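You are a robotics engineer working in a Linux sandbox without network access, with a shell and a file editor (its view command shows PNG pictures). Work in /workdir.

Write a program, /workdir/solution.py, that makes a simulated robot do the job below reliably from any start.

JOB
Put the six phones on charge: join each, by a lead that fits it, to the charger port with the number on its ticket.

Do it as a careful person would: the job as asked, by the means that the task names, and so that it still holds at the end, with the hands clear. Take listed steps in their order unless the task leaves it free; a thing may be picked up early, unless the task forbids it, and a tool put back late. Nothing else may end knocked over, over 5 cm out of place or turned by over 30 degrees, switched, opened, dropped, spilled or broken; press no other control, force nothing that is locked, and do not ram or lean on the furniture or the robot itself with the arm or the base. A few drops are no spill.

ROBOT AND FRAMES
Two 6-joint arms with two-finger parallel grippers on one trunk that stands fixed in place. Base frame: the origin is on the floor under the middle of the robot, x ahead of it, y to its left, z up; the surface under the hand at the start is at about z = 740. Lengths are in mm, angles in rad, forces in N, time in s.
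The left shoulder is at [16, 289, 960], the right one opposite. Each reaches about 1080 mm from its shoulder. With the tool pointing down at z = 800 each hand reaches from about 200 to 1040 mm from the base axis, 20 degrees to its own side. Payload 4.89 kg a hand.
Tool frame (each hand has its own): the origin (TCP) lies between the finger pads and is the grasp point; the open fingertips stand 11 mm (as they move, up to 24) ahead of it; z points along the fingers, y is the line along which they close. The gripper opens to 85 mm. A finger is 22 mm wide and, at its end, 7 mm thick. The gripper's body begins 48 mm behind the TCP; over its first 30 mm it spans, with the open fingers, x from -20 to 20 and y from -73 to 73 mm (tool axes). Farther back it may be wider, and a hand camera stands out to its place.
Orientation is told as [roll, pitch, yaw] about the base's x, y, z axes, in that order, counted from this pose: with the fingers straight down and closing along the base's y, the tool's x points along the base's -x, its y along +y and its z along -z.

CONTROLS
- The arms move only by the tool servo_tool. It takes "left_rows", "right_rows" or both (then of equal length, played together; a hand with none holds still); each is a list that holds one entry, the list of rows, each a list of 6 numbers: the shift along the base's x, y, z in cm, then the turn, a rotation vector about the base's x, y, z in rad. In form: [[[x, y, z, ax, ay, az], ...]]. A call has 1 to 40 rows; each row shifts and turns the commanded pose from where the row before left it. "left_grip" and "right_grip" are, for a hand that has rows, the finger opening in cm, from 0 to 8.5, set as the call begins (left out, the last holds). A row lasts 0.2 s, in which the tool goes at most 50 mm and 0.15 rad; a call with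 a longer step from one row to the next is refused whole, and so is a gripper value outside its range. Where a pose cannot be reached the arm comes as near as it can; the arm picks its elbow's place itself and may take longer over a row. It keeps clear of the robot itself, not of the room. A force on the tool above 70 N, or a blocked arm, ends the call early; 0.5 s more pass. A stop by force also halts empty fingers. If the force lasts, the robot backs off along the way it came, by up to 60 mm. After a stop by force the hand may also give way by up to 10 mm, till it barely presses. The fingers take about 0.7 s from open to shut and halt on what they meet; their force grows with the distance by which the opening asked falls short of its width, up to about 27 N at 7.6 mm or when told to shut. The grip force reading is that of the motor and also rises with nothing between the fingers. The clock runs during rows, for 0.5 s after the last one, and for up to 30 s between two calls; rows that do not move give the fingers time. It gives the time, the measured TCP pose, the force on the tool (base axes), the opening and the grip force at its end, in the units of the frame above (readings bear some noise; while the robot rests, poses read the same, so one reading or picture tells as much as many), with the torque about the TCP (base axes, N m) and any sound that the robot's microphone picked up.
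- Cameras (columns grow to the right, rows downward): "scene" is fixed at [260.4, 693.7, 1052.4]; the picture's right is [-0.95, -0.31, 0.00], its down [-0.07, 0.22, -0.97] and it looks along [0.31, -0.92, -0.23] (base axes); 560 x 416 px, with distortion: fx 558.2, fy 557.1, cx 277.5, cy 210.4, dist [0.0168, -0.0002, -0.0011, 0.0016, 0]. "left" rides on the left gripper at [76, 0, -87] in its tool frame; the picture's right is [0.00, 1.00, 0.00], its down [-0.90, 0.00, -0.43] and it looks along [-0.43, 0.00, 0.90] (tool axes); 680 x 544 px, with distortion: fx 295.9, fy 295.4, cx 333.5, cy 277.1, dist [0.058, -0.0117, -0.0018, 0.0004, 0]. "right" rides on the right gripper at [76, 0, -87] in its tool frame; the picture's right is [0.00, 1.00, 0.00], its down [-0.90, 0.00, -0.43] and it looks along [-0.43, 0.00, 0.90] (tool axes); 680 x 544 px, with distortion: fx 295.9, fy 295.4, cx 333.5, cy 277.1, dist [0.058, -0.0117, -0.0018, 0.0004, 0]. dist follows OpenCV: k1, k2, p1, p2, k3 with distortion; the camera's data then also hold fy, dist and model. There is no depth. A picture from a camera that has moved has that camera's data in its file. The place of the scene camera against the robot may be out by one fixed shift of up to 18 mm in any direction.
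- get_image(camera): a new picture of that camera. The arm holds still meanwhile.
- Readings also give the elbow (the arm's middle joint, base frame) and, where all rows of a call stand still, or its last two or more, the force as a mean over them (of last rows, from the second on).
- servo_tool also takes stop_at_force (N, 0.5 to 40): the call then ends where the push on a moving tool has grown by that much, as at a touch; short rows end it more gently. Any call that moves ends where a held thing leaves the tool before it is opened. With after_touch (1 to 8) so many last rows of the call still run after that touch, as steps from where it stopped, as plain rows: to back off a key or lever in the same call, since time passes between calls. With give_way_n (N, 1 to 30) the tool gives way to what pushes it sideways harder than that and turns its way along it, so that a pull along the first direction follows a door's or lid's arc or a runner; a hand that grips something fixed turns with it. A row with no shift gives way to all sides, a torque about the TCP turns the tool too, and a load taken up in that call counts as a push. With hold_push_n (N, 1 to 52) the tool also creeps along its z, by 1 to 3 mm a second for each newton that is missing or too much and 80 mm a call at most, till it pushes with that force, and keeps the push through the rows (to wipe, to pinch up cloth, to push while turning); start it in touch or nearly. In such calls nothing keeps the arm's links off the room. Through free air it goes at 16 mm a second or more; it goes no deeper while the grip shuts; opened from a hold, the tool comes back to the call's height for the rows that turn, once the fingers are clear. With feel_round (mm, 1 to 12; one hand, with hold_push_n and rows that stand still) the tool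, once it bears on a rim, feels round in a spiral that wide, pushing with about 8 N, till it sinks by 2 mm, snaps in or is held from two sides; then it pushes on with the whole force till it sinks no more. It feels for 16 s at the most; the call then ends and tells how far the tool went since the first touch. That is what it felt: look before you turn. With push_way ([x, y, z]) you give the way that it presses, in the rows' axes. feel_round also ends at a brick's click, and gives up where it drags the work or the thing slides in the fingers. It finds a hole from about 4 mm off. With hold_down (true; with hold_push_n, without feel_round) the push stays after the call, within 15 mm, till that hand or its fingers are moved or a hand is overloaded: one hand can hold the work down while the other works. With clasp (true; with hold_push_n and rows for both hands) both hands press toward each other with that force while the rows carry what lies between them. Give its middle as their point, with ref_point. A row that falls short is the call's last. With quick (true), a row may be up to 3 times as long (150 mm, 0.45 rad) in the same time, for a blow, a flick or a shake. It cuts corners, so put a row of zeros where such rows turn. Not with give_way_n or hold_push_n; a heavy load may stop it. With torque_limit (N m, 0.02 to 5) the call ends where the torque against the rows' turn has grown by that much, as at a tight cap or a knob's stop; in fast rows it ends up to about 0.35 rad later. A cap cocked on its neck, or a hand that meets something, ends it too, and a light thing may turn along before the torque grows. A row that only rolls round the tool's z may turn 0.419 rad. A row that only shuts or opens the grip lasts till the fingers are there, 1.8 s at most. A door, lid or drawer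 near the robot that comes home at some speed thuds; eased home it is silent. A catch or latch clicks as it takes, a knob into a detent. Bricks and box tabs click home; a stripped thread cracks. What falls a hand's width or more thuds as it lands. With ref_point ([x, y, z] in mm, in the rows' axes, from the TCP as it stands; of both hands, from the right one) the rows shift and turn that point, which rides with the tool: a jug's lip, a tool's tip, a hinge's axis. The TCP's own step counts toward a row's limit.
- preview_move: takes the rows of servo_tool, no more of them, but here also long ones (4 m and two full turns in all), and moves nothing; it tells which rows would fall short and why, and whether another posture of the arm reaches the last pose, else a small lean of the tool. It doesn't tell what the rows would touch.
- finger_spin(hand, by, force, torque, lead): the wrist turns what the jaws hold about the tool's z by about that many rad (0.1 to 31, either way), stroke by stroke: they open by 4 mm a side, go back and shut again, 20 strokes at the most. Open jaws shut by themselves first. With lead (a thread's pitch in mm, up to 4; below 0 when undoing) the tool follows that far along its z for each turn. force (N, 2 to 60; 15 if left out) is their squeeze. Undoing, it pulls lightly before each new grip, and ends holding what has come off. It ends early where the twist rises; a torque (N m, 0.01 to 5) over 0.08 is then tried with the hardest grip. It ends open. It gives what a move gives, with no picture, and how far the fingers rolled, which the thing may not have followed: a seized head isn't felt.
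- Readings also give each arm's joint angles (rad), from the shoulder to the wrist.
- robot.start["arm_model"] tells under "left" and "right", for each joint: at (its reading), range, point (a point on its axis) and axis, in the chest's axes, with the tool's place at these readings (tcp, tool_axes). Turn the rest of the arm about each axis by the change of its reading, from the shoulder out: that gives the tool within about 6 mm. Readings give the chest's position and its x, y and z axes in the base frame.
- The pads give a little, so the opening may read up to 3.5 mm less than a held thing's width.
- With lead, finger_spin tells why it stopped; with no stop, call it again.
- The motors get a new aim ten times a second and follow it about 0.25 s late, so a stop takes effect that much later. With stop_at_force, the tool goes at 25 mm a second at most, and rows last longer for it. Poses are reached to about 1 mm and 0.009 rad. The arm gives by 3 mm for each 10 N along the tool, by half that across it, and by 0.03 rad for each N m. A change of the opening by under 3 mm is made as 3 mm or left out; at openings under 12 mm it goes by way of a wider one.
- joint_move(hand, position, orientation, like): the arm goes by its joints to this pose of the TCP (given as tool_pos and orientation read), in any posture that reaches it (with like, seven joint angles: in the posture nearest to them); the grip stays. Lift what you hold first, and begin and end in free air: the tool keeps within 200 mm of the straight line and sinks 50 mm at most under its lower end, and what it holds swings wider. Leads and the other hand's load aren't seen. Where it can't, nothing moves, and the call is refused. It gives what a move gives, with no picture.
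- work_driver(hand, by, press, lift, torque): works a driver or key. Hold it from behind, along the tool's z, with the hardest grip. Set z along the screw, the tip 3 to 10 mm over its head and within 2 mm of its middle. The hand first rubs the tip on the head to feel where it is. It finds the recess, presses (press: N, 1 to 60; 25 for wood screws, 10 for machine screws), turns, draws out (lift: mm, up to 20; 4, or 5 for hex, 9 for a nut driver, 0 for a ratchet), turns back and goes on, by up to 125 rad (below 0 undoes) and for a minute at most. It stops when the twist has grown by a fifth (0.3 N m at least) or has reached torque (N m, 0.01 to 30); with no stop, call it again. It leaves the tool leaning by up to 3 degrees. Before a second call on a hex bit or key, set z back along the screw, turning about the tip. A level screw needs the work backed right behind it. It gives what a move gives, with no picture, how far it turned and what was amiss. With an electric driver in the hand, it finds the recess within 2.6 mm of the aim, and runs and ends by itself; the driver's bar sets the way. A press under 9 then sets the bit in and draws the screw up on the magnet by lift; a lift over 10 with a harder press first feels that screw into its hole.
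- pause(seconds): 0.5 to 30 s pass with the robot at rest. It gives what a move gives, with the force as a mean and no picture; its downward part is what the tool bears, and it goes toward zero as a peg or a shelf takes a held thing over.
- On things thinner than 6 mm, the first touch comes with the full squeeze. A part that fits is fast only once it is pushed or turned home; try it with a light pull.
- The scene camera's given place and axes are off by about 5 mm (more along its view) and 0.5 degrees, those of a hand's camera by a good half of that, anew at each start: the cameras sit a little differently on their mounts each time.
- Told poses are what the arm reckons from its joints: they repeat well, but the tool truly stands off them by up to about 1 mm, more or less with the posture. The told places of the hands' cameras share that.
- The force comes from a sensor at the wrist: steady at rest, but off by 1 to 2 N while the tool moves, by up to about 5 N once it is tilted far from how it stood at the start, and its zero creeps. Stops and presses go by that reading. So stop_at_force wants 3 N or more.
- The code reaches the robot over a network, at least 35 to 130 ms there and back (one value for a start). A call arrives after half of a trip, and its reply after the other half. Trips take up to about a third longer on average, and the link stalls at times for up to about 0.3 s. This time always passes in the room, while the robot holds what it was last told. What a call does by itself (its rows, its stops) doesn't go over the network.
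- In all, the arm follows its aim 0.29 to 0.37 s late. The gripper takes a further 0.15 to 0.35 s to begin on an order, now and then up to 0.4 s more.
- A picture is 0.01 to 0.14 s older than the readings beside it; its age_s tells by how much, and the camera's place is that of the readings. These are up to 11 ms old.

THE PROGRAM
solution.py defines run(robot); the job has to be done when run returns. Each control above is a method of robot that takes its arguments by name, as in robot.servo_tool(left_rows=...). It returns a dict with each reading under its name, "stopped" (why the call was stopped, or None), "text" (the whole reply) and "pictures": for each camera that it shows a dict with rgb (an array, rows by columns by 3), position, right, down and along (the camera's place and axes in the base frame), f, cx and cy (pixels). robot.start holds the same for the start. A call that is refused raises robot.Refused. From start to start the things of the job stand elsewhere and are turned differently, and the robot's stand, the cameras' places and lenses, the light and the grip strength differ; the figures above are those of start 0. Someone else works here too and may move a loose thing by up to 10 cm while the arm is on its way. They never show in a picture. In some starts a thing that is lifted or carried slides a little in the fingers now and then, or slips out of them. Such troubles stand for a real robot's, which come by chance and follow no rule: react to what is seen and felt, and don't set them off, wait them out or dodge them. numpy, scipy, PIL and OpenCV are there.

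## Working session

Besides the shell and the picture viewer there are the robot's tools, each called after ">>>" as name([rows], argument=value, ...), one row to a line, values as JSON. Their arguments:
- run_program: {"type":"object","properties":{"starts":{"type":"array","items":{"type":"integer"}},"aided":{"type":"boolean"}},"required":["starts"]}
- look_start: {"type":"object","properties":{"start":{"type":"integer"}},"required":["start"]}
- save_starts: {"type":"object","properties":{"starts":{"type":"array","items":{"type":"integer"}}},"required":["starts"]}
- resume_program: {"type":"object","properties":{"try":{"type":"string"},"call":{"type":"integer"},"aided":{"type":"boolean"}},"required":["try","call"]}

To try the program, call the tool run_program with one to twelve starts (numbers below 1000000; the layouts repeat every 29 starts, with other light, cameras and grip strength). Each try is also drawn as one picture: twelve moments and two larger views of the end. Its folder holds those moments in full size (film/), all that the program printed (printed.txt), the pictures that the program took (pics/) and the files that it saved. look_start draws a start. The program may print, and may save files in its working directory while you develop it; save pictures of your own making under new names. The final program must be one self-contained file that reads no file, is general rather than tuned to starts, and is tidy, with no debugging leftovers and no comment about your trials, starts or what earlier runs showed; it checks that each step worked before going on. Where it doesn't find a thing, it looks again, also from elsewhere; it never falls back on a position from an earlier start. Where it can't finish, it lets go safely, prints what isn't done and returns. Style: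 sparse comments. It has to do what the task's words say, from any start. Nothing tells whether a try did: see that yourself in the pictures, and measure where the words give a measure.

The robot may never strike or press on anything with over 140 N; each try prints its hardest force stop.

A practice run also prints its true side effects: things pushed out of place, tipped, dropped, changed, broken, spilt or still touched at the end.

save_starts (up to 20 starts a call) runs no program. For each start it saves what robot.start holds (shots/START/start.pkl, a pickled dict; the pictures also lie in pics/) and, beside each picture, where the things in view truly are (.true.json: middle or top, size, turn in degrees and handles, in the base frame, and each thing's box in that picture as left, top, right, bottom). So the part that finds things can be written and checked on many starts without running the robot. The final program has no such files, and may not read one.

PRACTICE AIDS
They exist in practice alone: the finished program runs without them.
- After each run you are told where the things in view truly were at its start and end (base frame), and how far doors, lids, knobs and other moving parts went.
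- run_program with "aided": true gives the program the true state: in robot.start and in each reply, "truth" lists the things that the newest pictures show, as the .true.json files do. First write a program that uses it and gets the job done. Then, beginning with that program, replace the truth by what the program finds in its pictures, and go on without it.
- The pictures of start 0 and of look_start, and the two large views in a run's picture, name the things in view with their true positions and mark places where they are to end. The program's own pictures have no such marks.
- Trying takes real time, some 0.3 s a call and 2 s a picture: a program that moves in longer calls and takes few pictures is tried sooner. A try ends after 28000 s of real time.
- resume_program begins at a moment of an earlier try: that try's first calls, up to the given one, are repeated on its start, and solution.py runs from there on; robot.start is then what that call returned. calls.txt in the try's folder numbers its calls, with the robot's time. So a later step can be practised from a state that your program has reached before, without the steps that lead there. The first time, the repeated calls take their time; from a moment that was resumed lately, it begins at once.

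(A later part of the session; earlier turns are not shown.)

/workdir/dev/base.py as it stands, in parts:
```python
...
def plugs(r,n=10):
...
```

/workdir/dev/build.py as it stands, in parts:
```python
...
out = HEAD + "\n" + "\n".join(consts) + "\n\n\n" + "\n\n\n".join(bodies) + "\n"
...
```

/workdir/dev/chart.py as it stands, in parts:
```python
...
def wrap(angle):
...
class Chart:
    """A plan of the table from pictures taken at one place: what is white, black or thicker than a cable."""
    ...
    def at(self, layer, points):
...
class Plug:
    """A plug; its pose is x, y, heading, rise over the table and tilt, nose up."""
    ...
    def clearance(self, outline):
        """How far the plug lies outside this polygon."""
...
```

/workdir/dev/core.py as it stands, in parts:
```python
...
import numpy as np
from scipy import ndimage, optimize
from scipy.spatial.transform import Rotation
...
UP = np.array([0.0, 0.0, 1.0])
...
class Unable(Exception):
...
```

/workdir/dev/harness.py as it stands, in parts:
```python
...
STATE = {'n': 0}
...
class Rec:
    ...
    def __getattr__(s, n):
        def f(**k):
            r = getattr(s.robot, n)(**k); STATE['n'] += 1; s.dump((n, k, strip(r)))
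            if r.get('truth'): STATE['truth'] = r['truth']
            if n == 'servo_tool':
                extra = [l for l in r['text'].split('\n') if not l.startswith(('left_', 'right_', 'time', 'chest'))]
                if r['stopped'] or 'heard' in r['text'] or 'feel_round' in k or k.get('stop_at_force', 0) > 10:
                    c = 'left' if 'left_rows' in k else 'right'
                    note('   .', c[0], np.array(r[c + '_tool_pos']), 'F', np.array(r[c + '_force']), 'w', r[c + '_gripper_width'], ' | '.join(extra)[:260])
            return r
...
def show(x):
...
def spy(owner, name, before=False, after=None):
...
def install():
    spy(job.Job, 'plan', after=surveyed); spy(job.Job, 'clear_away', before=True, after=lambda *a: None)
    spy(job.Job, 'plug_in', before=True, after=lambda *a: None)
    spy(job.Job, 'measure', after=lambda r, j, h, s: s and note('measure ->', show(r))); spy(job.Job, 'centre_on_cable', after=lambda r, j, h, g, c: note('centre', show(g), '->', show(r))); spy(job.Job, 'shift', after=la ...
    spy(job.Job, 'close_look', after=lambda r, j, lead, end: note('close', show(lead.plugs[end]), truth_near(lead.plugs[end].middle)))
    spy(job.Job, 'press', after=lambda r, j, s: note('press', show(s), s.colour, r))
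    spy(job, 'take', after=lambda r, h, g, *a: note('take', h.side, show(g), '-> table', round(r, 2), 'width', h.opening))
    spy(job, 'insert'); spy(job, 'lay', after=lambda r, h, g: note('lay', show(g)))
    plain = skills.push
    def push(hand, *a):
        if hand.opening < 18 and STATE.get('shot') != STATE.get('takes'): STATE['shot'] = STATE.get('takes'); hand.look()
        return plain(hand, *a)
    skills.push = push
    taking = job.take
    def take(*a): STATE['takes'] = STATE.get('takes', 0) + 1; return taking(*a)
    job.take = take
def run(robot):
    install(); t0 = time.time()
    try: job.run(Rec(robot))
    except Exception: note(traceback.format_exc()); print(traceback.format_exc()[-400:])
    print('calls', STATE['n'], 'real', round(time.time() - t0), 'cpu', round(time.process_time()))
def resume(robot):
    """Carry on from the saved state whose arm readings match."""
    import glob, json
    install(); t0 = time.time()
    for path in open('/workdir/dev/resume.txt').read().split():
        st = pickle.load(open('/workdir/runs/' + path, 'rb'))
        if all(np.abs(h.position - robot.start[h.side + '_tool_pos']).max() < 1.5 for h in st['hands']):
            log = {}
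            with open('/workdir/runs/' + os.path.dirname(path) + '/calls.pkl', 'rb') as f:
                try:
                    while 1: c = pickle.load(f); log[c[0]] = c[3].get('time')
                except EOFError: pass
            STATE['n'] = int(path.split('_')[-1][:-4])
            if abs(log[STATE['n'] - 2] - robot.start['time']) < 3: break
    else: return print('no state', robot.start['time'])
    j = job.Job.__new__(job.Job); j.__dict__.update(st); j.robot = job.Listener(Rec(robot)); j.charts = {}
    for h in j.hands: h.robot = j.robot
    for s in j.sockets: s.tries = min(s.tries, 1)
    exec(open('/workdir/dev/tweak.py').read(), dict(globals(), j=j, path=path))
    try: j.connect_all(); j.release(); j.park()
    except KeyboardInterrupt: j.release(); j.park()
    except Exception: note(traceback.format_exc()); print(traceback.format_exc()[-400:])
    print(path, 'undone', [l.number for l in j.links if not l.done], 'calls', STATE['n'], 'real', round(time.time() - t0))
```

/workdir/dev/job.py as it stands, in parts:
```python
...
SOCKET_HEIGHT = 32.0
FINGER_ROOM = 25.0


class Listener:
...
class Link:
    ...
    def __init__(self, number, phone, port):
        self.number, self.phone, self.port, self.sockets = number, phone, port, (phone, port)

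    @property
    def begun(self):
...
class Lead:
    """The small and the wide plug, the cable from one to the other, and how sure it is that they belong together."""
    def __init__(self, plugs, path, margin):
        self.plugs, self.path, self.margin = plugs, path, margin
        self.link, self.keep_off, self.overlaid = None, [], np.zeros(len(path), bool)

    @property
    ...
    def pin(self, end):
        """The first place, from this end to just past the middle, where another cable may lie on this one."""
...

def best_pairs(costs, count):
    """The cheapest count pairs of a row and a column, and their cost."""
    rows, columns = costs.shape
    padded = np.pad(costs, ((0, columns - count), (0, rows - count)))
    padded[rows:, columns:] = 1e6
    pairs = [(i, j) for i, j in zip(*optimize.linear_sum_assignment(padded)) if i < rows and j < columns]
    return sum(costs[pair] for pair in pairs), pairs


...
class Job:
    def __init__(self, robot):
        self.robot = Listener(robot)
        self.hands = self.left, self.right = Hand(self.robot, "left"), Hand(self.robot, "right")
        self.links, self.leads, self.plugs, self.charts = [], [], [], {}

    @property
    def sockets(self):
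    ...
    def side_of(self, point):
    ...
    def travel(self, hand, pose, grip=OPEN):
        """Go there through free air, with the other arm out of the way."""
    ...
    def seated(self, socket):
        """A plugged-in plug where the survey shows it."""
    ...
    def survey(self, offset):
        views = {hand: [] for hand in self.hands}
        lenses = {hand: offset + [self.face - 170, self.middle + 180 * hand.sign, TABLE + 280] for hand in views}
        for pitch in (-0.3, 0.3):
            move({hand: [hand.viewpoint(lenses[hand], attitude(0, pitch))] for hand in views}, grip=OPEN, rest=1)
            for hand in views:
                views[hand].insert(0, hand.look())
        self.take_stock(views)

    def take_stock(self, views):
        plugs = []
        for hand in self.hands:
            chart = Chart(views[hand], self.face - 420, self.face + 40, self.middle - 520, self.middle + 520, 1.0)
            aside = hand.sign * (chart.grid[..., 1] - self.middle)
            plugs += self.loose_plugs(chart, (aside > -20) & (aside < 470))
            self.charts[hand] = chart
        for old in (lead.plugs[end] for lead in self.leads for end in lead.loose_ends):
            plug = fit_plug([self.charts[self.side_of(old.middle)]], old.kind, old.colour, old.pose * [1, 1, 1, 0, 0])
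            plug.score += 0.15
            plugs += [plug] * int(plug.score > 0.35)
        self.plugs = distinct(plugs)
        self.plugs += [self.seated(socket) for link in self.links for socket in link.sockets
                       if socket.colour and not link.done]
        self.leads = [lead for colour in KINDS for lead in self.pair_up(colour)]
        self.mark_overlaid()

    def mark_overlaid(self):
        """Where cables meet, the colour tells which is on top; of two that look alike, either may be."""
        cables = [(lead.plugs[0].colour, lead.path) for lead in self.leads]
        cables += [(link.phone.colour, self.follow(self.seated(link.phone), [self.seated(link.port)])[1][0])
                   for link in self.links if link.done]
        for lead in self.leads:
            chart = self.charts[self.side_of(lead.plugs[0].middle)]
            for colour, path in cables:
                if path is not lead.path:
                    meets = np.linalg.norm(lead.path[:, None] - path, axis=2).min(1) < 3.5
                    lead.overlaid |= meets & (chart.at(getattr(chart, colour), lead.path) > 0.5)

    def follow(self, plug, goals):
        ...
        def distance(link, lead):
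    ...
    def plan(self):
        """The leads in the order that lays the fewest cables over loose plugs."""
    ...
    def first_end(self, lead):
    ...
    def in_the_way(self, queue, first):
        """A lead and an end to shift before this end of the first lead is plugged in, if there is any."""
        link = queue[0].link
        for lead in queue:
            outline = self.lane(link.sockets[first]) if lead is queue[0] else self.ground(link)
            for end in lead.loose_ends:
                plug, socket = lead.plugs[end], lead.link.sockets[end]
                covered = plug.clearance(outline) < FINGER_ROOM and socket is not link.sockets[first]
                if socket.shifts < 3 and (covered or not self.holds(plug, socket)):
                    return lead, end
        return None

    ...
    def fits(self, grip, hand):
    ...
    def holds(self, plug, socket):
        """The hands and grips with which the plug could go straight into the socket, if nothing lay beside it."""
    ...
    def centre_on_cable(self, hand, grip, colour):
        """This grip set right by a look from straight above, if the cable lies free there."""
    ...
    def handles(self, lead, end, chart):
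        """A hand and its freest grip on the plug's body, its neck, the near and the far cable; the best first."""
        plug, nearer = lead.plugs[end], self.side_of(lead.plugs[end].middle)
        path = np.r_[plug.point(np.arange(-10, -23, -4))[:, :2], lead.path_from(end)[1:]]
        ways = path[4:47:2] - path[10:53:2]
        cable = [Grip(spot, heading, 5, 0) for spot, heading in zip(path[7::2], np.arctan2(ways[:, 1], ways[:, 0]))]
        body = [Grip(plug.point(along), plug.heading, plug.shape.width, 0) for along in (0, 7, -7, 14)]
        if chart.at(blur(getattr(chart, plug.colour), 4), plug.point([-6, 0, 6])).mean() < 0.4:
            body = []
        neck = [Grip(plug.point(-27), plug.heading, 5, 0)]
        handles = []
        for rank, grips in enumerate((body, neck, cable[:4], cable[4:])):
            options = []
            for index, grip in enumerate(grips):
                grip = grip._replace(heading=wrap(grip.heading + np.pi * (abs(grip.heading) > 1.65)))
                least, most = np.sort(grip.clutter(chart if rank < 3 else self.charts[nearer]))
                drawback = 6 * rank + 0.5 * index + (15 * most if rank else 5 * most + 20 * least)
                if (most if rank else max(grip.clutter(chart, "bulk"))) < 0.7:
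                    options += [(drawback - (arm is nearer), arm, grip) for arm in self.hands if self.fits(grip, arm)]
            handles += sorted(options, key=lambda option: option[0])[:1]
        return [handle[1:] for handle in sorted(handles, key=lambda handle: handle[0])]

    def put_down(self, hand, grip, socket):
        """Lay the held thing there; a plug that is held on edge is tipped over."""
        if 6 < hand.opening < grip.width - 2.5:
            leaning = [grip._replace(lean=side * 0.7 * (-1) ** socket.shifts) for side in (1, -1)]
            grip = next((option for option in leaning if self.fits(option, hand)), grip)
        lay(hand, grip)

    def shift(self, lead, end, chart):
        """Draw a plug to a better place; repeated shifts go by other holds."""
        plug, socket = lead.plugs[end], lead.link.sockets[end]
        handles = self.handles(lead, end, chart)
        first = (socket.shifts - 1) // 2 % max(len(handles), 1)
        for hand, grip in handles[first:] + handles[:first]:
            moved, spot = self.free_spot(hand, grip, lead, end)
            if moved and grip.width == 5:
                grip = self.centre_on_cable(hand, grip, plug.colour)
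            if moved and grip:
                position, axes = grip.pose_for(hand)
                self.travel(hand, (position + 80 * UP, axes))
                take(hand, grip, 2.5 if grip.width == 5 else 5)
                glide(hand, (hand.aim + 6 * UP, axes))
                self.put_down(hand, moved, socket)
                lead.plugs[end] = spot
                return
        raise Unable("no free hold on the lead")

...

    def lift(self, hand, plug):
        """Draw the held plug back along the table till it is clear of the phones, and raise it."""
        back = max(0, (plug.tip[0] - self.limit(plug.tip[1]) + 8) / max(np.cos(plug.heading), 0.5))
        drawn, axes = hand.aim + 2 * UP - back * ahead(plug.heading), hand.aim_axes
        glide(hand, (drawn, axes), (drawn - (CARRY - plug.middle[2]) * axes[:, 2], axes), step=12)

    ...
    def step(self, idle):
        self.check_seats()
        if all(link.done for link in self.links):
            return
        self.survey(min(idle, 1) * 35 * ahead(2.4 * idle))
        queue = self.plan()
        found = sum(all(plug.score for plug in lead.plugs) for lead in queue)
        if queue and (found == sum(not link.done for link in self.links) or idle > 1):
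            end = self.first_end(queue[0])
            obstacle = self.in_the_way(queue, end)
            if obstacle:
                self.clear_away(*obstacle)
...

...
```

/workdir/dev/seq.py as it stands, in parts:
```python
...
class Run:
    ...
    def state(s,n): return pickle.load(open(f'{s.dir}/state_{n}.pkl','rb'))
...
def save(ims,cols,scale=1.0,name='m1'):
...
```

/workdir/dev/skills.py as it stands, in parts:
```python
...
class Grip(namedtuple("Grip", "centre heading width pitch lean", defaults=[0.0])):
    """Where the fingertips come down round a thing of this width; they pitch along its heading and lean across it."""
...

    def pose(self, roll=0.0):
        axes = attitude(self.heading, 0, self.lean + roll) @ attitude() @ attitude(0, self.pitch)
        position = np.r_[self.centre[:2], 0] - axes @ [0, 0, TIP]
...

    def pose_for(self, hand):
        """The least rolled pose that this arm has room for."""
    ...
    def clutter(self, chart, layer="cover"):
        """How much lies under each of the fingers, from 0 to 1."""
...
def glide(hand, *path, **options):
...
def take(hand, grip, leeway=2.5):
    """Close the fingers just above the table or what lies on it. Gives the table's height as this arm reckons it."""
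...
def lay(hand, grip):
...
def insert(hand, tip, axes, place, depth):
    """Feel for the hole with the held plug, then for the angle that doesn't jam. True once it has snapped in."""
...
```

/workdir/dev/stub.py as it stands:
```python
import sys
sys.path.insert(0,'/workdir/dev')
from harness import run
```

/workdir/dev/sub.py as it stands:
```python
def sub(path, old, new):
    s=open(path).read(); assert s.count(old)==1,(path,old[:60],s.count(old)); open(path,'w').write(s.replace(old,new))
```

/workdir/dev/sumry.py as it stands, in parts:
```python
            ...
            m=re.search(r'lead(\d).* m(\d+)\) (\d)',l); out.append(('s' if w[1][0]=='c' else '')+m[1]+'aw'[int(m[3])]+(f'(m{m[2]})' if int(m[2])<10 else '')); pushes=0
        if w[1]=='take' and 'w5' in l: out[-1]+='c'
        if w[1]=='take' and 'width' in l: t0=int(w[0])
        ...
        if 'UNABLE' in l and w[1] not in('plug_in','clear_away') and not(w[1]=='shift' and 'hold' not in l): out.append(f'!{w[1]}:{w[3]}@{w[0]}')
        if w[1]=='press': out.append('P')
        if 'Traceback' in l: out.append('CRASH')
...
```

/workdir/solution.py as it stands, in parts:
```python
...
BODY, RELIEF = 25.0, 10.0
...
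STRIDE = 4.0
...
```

```bash
cd /workdir/dev && cat > /tmp/ed.py <<'EOF'
import sys; sys.path.insert(0,'/workdir/dev')
from sub import sub
J='job.py'
sub(J,'''FINGER_ROOM = 25.0
''','''FINGER_ROOM = 25.0
WORK_DEPTH = 425.0
''')
sub(J,'''        self.number, self.phone, self.port, self.sockets = number, phone, port, (phone, port)
''','''        self.number, self.phone, self.port, self.sockets = number, phone, port, (phone, port)
        self.draws = 0
''')
sub(J,'''        self.link, self.keep_off, self.overlaid = None, [], np.zeros(len(path), bool)
''','''        self.link, self.keep_off, self.above, self.overlaid = None, [], [], np.zeros(len(path), bool)
''')
sub(J,'''        self.links, self.leads, self.plugs, self.charts = [], [], [], {}
''','''        self.links, self.leads, self.finished, self.plugs, self.charts = [], [], [], [], {}
''')
sub(J,'''        self.mark_overlaid()

    def mark_overlaid(self):
        """Where cables meet, the colour tells which is on top; of two that look alike, either may be."""
        cables = [(lead.plugs[0].colour, lead.path) for lead in self.leads]
        cables += [(link.phone.colour, self.follow(self.seated(link.phone), [self.seated(link.port)])[1][0])
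                   for link in self.links if link.done]
        for lead in self.leads:
            chart = self.charts[self.side_of(lead.plugs[0].middle)]
            for colour, path in cables:
                if path is not lead.path:
                    meets = np.linalg.norm(lead.path[:, None] - path, axis=2).min(1) < 3.5
                    lead.overlaid |= meets & (chart.at(getattr(chart, colour), lead.path) > 0.5)
''','''        pairs = ([self.seated(socket) for socket in link.sockets] for link in self.links if link.done)
        self.finished = [Lead(pair, self.follow(pair[0], pair[1:])[1][0], 0) for pair in pairs]
        for lead in self.leads:
            self.mark_overlaid(lead)

    def mark_overlaid(self, lead):
        """Where cables meet, the colour tells which is on top; of two that look alike, either may be."""
        chart = self.charts[self.side_of(lead.plugs[0].middle)]
        for other in self.leads + self.finished:
            showing = chart.at(getattr(chart, other.plugs[0].colour), lead.path) > 0.5
            overlaid = showing & (gaps(lead.path, [other]) < 3.5)
            if other is not lead and overlaid.any():
                lead.above.append(other)
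                lead.overlaid |= overlaid
''')
sub(J,'''def best_pairs(costs, count):
''','''def gaps(points, leads):
    """The distance of each point from the cables of these leads."""
    return np.min([spatial.distance.cdist(points, lead.path).min(1) for lead in leads], axis=0, initial=np.inf)


def cable_grips(path):
    ways = path[4:-10:2] - path[10:-4:2]
    return [Grip(spot, heading, 5, 0) for spot, heading in zip(path[7::2], np.arctan2(ways[:, 1], ways[:, 0]))]


def best_pairs(costs, count):
''')
sub(J,'''        ways = path[4:47:2] - path[10:53:2]
        cable = [Grip(spot, heading, 5, 0) for spot, heading in zip(path[7::2], np.arctan2(ways[:, 1], ways[:, 0]))]
''','''        cable = cable_grips(path)[:22]
''')
sub(J,'''            for index, grip in enumerate(grips):
                grip = grip._replace(heading=wrap(grip.heading + np.pi * (abs(grip.heading) > 1.65)))
''','''            for index, grip in enumerate(grip.untwisted() for grip in grips):
''')
sub('skills.py','''    def pose(self, roll=0.0):
''','''    def untwisted(self):
        return self._replace(heading=wrap(self.heading + np.pi * (abs(self.heading) > 1.65)))

    def pose(self, roll=0.0):
''')
sub('core.py','from scipy import ndimage, optimize','from scipy import ndimage, optimize, spatial')
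sub('build.py','from scipy import ndimage, optimize','from scipy import ndimage, optimize, spatial')
sub(J,'for pitch in (-0.3, 0.3):','for pitch in (-0.22, 0.45):')
sub(J,'''            chart = Chart(views[hand], self.face - 420, self.face + 40, self.middle - 520, self.middle + 520, 1.0)
''','''            bounds = self.face - WORK_DEPTH, self.face + 40, self.middle - 520, self.middle + 520
            chart = Chart(views[hand], *bounds, 1.0)
''')
sub(J,'''                covered = plug.clearance(outline) < FINGER_ROOM and socket is not link.sockets[first]
                if socket.shifts < 3 and (covered or not self.holds(plug, socket)):
''','''                covered = plug.clearance(outline) < FINGER_ROOM and socket is not link.sockets[first]
                drawn_later = queue[0] in lead.above and not lead.link.begun
                if socket.shifts < 3 and not drawn_later and (covered or not self.holds(plug, socket)):
''')
sub(J,'''                position, axes = grip.pose_for(hand)
                self.travel(hand, (position + 80 * UP, axes))
                take(hand, grip, 2.5 if grip.width == 5 else 5)
                glide(hand, (hand.aim + 6 * UP, axes))
                self.put_down(hand, moved, socket)
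''','''                self.pinch(hand, grip)
                self.put_down(hand, moved, socket)
''')
sub(J,'''    def put_down(self, hand, grip, socket):
''','''    def pinch(self, hand, grip):
        position, axes = grip.pose_for(hand)
        self.travel(hand, (position + 80 * UP, axes))
        take(hand, grip, 2.5 if grip.width == 5 else 5)
        glide(hand, (hand.aim + 6 * UP, axes))

    def put_down(self, hand, grip, socket):
''')
sub(J,'''    def lift(self, hand, plug):
''','''    def way_out(self, lead):
        """A hand, a grip on the bend and a shift that draw the lead from under the finished cables, or None."""
        above = [other for other in lead.above if other in self.finished]
        if not above or lead.link.begun or lead.link.draws > 3:
            return None
        front = max(lead.plugs[end].tip[0] for end in (0, 1) if lead.pin(end) is not None)
        length = front + 25 - min(other.path[:, 0].min() for other in above)
        loose, options = [other for other in self.leads if other is not lead], []
        for grip in (grip.untwisted() for grip in cable_grips(lead.path)):
            hand = self.side_of(grip.centre)
            if grip.clutter(self.charts[hand]).max() > 0.5 or not self.fits(grip, hand):
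                continue
            for slant in (0, -0.3, 0.3, -0.6, 0.6):
                shift = min(length, grip.centre[0] - self.face + WORK_DEPTH) * np.array([-1, slant])
                way = np.linspace(grip.centre, grip.centre + shift, 40)
                if gaps(way, self.finished).min() > 20 and self.fits(grip._replace(centre=way[-1]), hand):
                    merit = min(np.min(gaps(way, loose)), 20) - 0.5 * grip.centre[0] - 25 * abs(slant)
                    options += [(merit, hand, grip, shift)] * int(-shift[0] > 20)
        return max(options, key=lambda option: option[0])[1:] if options else None

    def draw_out(self, lead, hand, grip, shift):
        lead.link.draws += 1
        centred = self.centre_on_cable(hand, grip, lead.plugs[0].colour)
        if not centred:
            raise Unable("no free hold on the lead")
        self.pinch(hand, centred)
        lay(hand, grip._replace(centre=grip.centre + shift))
        lead.plugs = [Plug(plug.kind, plug.colour, plug.pose + [*shift, 0, 0, 0]) for plug in lead.plugs]

    def lift(self, hand, plug):
''')
sub(J,'''            end = self.first_end(queue[0])
            obstacle = self.in_the_way(queue, end)
''','''            for lead in queue:
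                way = self.way_out(lead)
                if way:
                    return self.draw_out(lead, *way)
            end = self.first_end(queue[0])
            obstacle = self.in_the_way(queue, end)
''')
sub('harness.py','''    spy(job.Job, 'plug_in', before''','''    spy(job.Job, 'draw_out', before=True, after=lambda *a: None)
    spy(job.Job, 'plug_in', before''')
sub('harness.py','''        def f(**k):
''','''        def f(**k):
            if STATE['n'] > 1000: raise KeyboardInterrupt
''')
sub('harness.py','''    try: job.run(Rec(robot))
''','''    try: job.run(Rec(robot))
    except KeyboardInterrupt: print('CUT')
''')
sub('sumry.py','''        if w[1]=='take' and 'w5' in l''','''        if w[1]=='draw_out' and w[2]=='<-': out.append('D'+re.search(r'lead(\\d)',l)[1]+'@'+w[0])
        if w[1]=='take' and 'w5' in l''')
sub('sumry.py',"if w[1]=='press': out.append('P')","if w[1]=='press' and w[-1]=='True': out.append('P@'+w[0])")
EOF
python /tmp/ed.py; cat > t16.py <<'EOF'
"""where would a draw-out be chosen in logged runs"""
from seq import *
from harness import show
ims=[]
for run in sys.argv[1:]:
    R=Run(run)
    for k,n in enumerate(R.states[:16]):
        j=Job.__new__(Job); j.__dict__.update(R.state(n)); j.charts={}
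        for l in j.links: l.draws=0
        if not any(l.done for l in j.links): continue
        V=R.survey(n); j.take_stock({h:V[h.side] for h in j.hands}); q=j.plan(); hit=False
        for l in q:
            above=[o for o in l.above if o in j.finished]
            if above and not l.link.begun:
                w=j.way_out(l); print(run,n,show(l.link),show(w)); hit=True
                m=l.path[:,1].mean()-R.yc; im=R.plan(n,m-170,m+170,1.0,-420); P=lambda p:(int(R.yc+m+170-p[1]),int(R.face+40-p[0]))
                for p in l.path[l.overlaid]: cv2.circle(im,P(p),5,(255,0,0),1)
                if w: cv2.arrowedLine(im,P(w[1].centre),P(w[1].centre+w[2]),(255,255,0),2)
                cv2.putText(im,run[4:],(150,450),0,.6,(255,255,0),2); ims.append(im[:460,:340])
        if hit: break
save(ims,6,0.8)
EOF
python t16.py 032_start{145,153,154,156,158,162,164,166,167,170,171,173} 023_start{1,4,5,6,10} 020_start23 034_start170
```

```text
032_start153 119 link3 (left grip([560.3 -53.7] -91d w5 p0.00 l0.0) [-141.1    0. ])
032_start156 196 link3 (right grip([ 525.7 -166.1] 85d w5 p0.00 l0.0) [-144.6    0. ])
032_start158 96 link3 (left grip([539.2 -82.7] -94d w5 p0.00 l0.0) [-168.8    0. ])
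032_start162 119 link3 (left grip([591.1 -94.1] -89d w5 p0.00 l0.0) [-170.1    0. ])
032_start170 188 link4 (left grip([634.5  35.5] 85d w5 p0.00 l0.0) [-38.6   0. ])
032_start171 223 link6 (right grip([ 592.8 -201.8] -90d w5 p0.00 l0.0) [-151.6    0. ])
023_start4 169 link3 (left grip([570.6 -46.2] -88d w5 p0.00 l0.0) [-158.6    0. ])
023_start6 169 link4 (left grip([637.1  65.1] 93d w5 p0.00 l0.0) [-132.4    0. ])
023_start10 119 link4 (left grip([443.2  75.8] 92d w5 p0.00 l0.0) [-119.9    0. ])
034_start170 96 link4 (left grip([645.4  64.7] 94d w5 p0.00 l0.0) [-146.8    0. ])
```

View /workdir/out/m1.png

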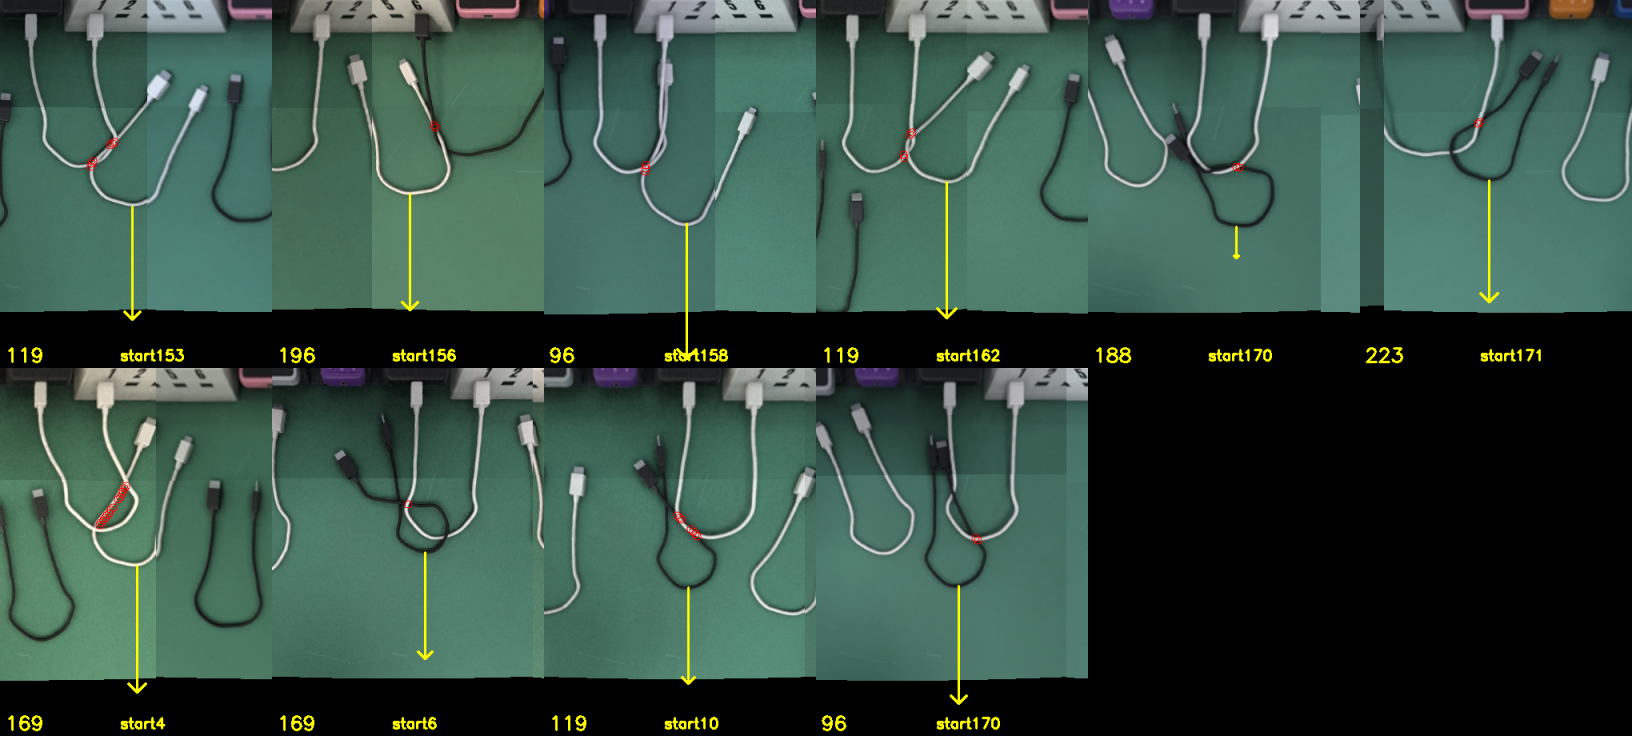

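```bash
cd /workdir/dev && cat > /tmp/ed.py <<'EOF'
import sys; sys.path.insert(0,'/workdir/dev')
from sub import sub
J='job.py'
sub(J,'''        front = max(lead.plugs[end].tip[0] for end in (0, 1) if lead.pin(end) is not None)
        length = front + 25 - min(other.path[:, 0].min() for other in above)
''','''        rear = min(other.path[:, 0].min() for other in above)
        length = 25 + max(max(plug.tip[0] - rear, STRIDE * lead.pin(end) + RELIEF + BODY)
                          for end, plug in enumerate(lead.plugs) if lead.pin(end) is not None)
''')
EOF
python /tmp/ed.py; python t16.py 032_start170 023_start6 023_start10;  cp stub.py /workdir/solution.py
```

```text
032_start170 188 link4 (left grip([634.5  35.5] 85d w5 p0.00 l0.0) [-160.    0.])
023_start6 169 link4 (left grip([637.1  65.1] 93d w5 p0.00 l0.0) [-132.4    0. ])
023_start10 119 link4 (left grip([443.2  75.8] 92d w5 p0.00 l0.0) [-119.9    0. ])
```

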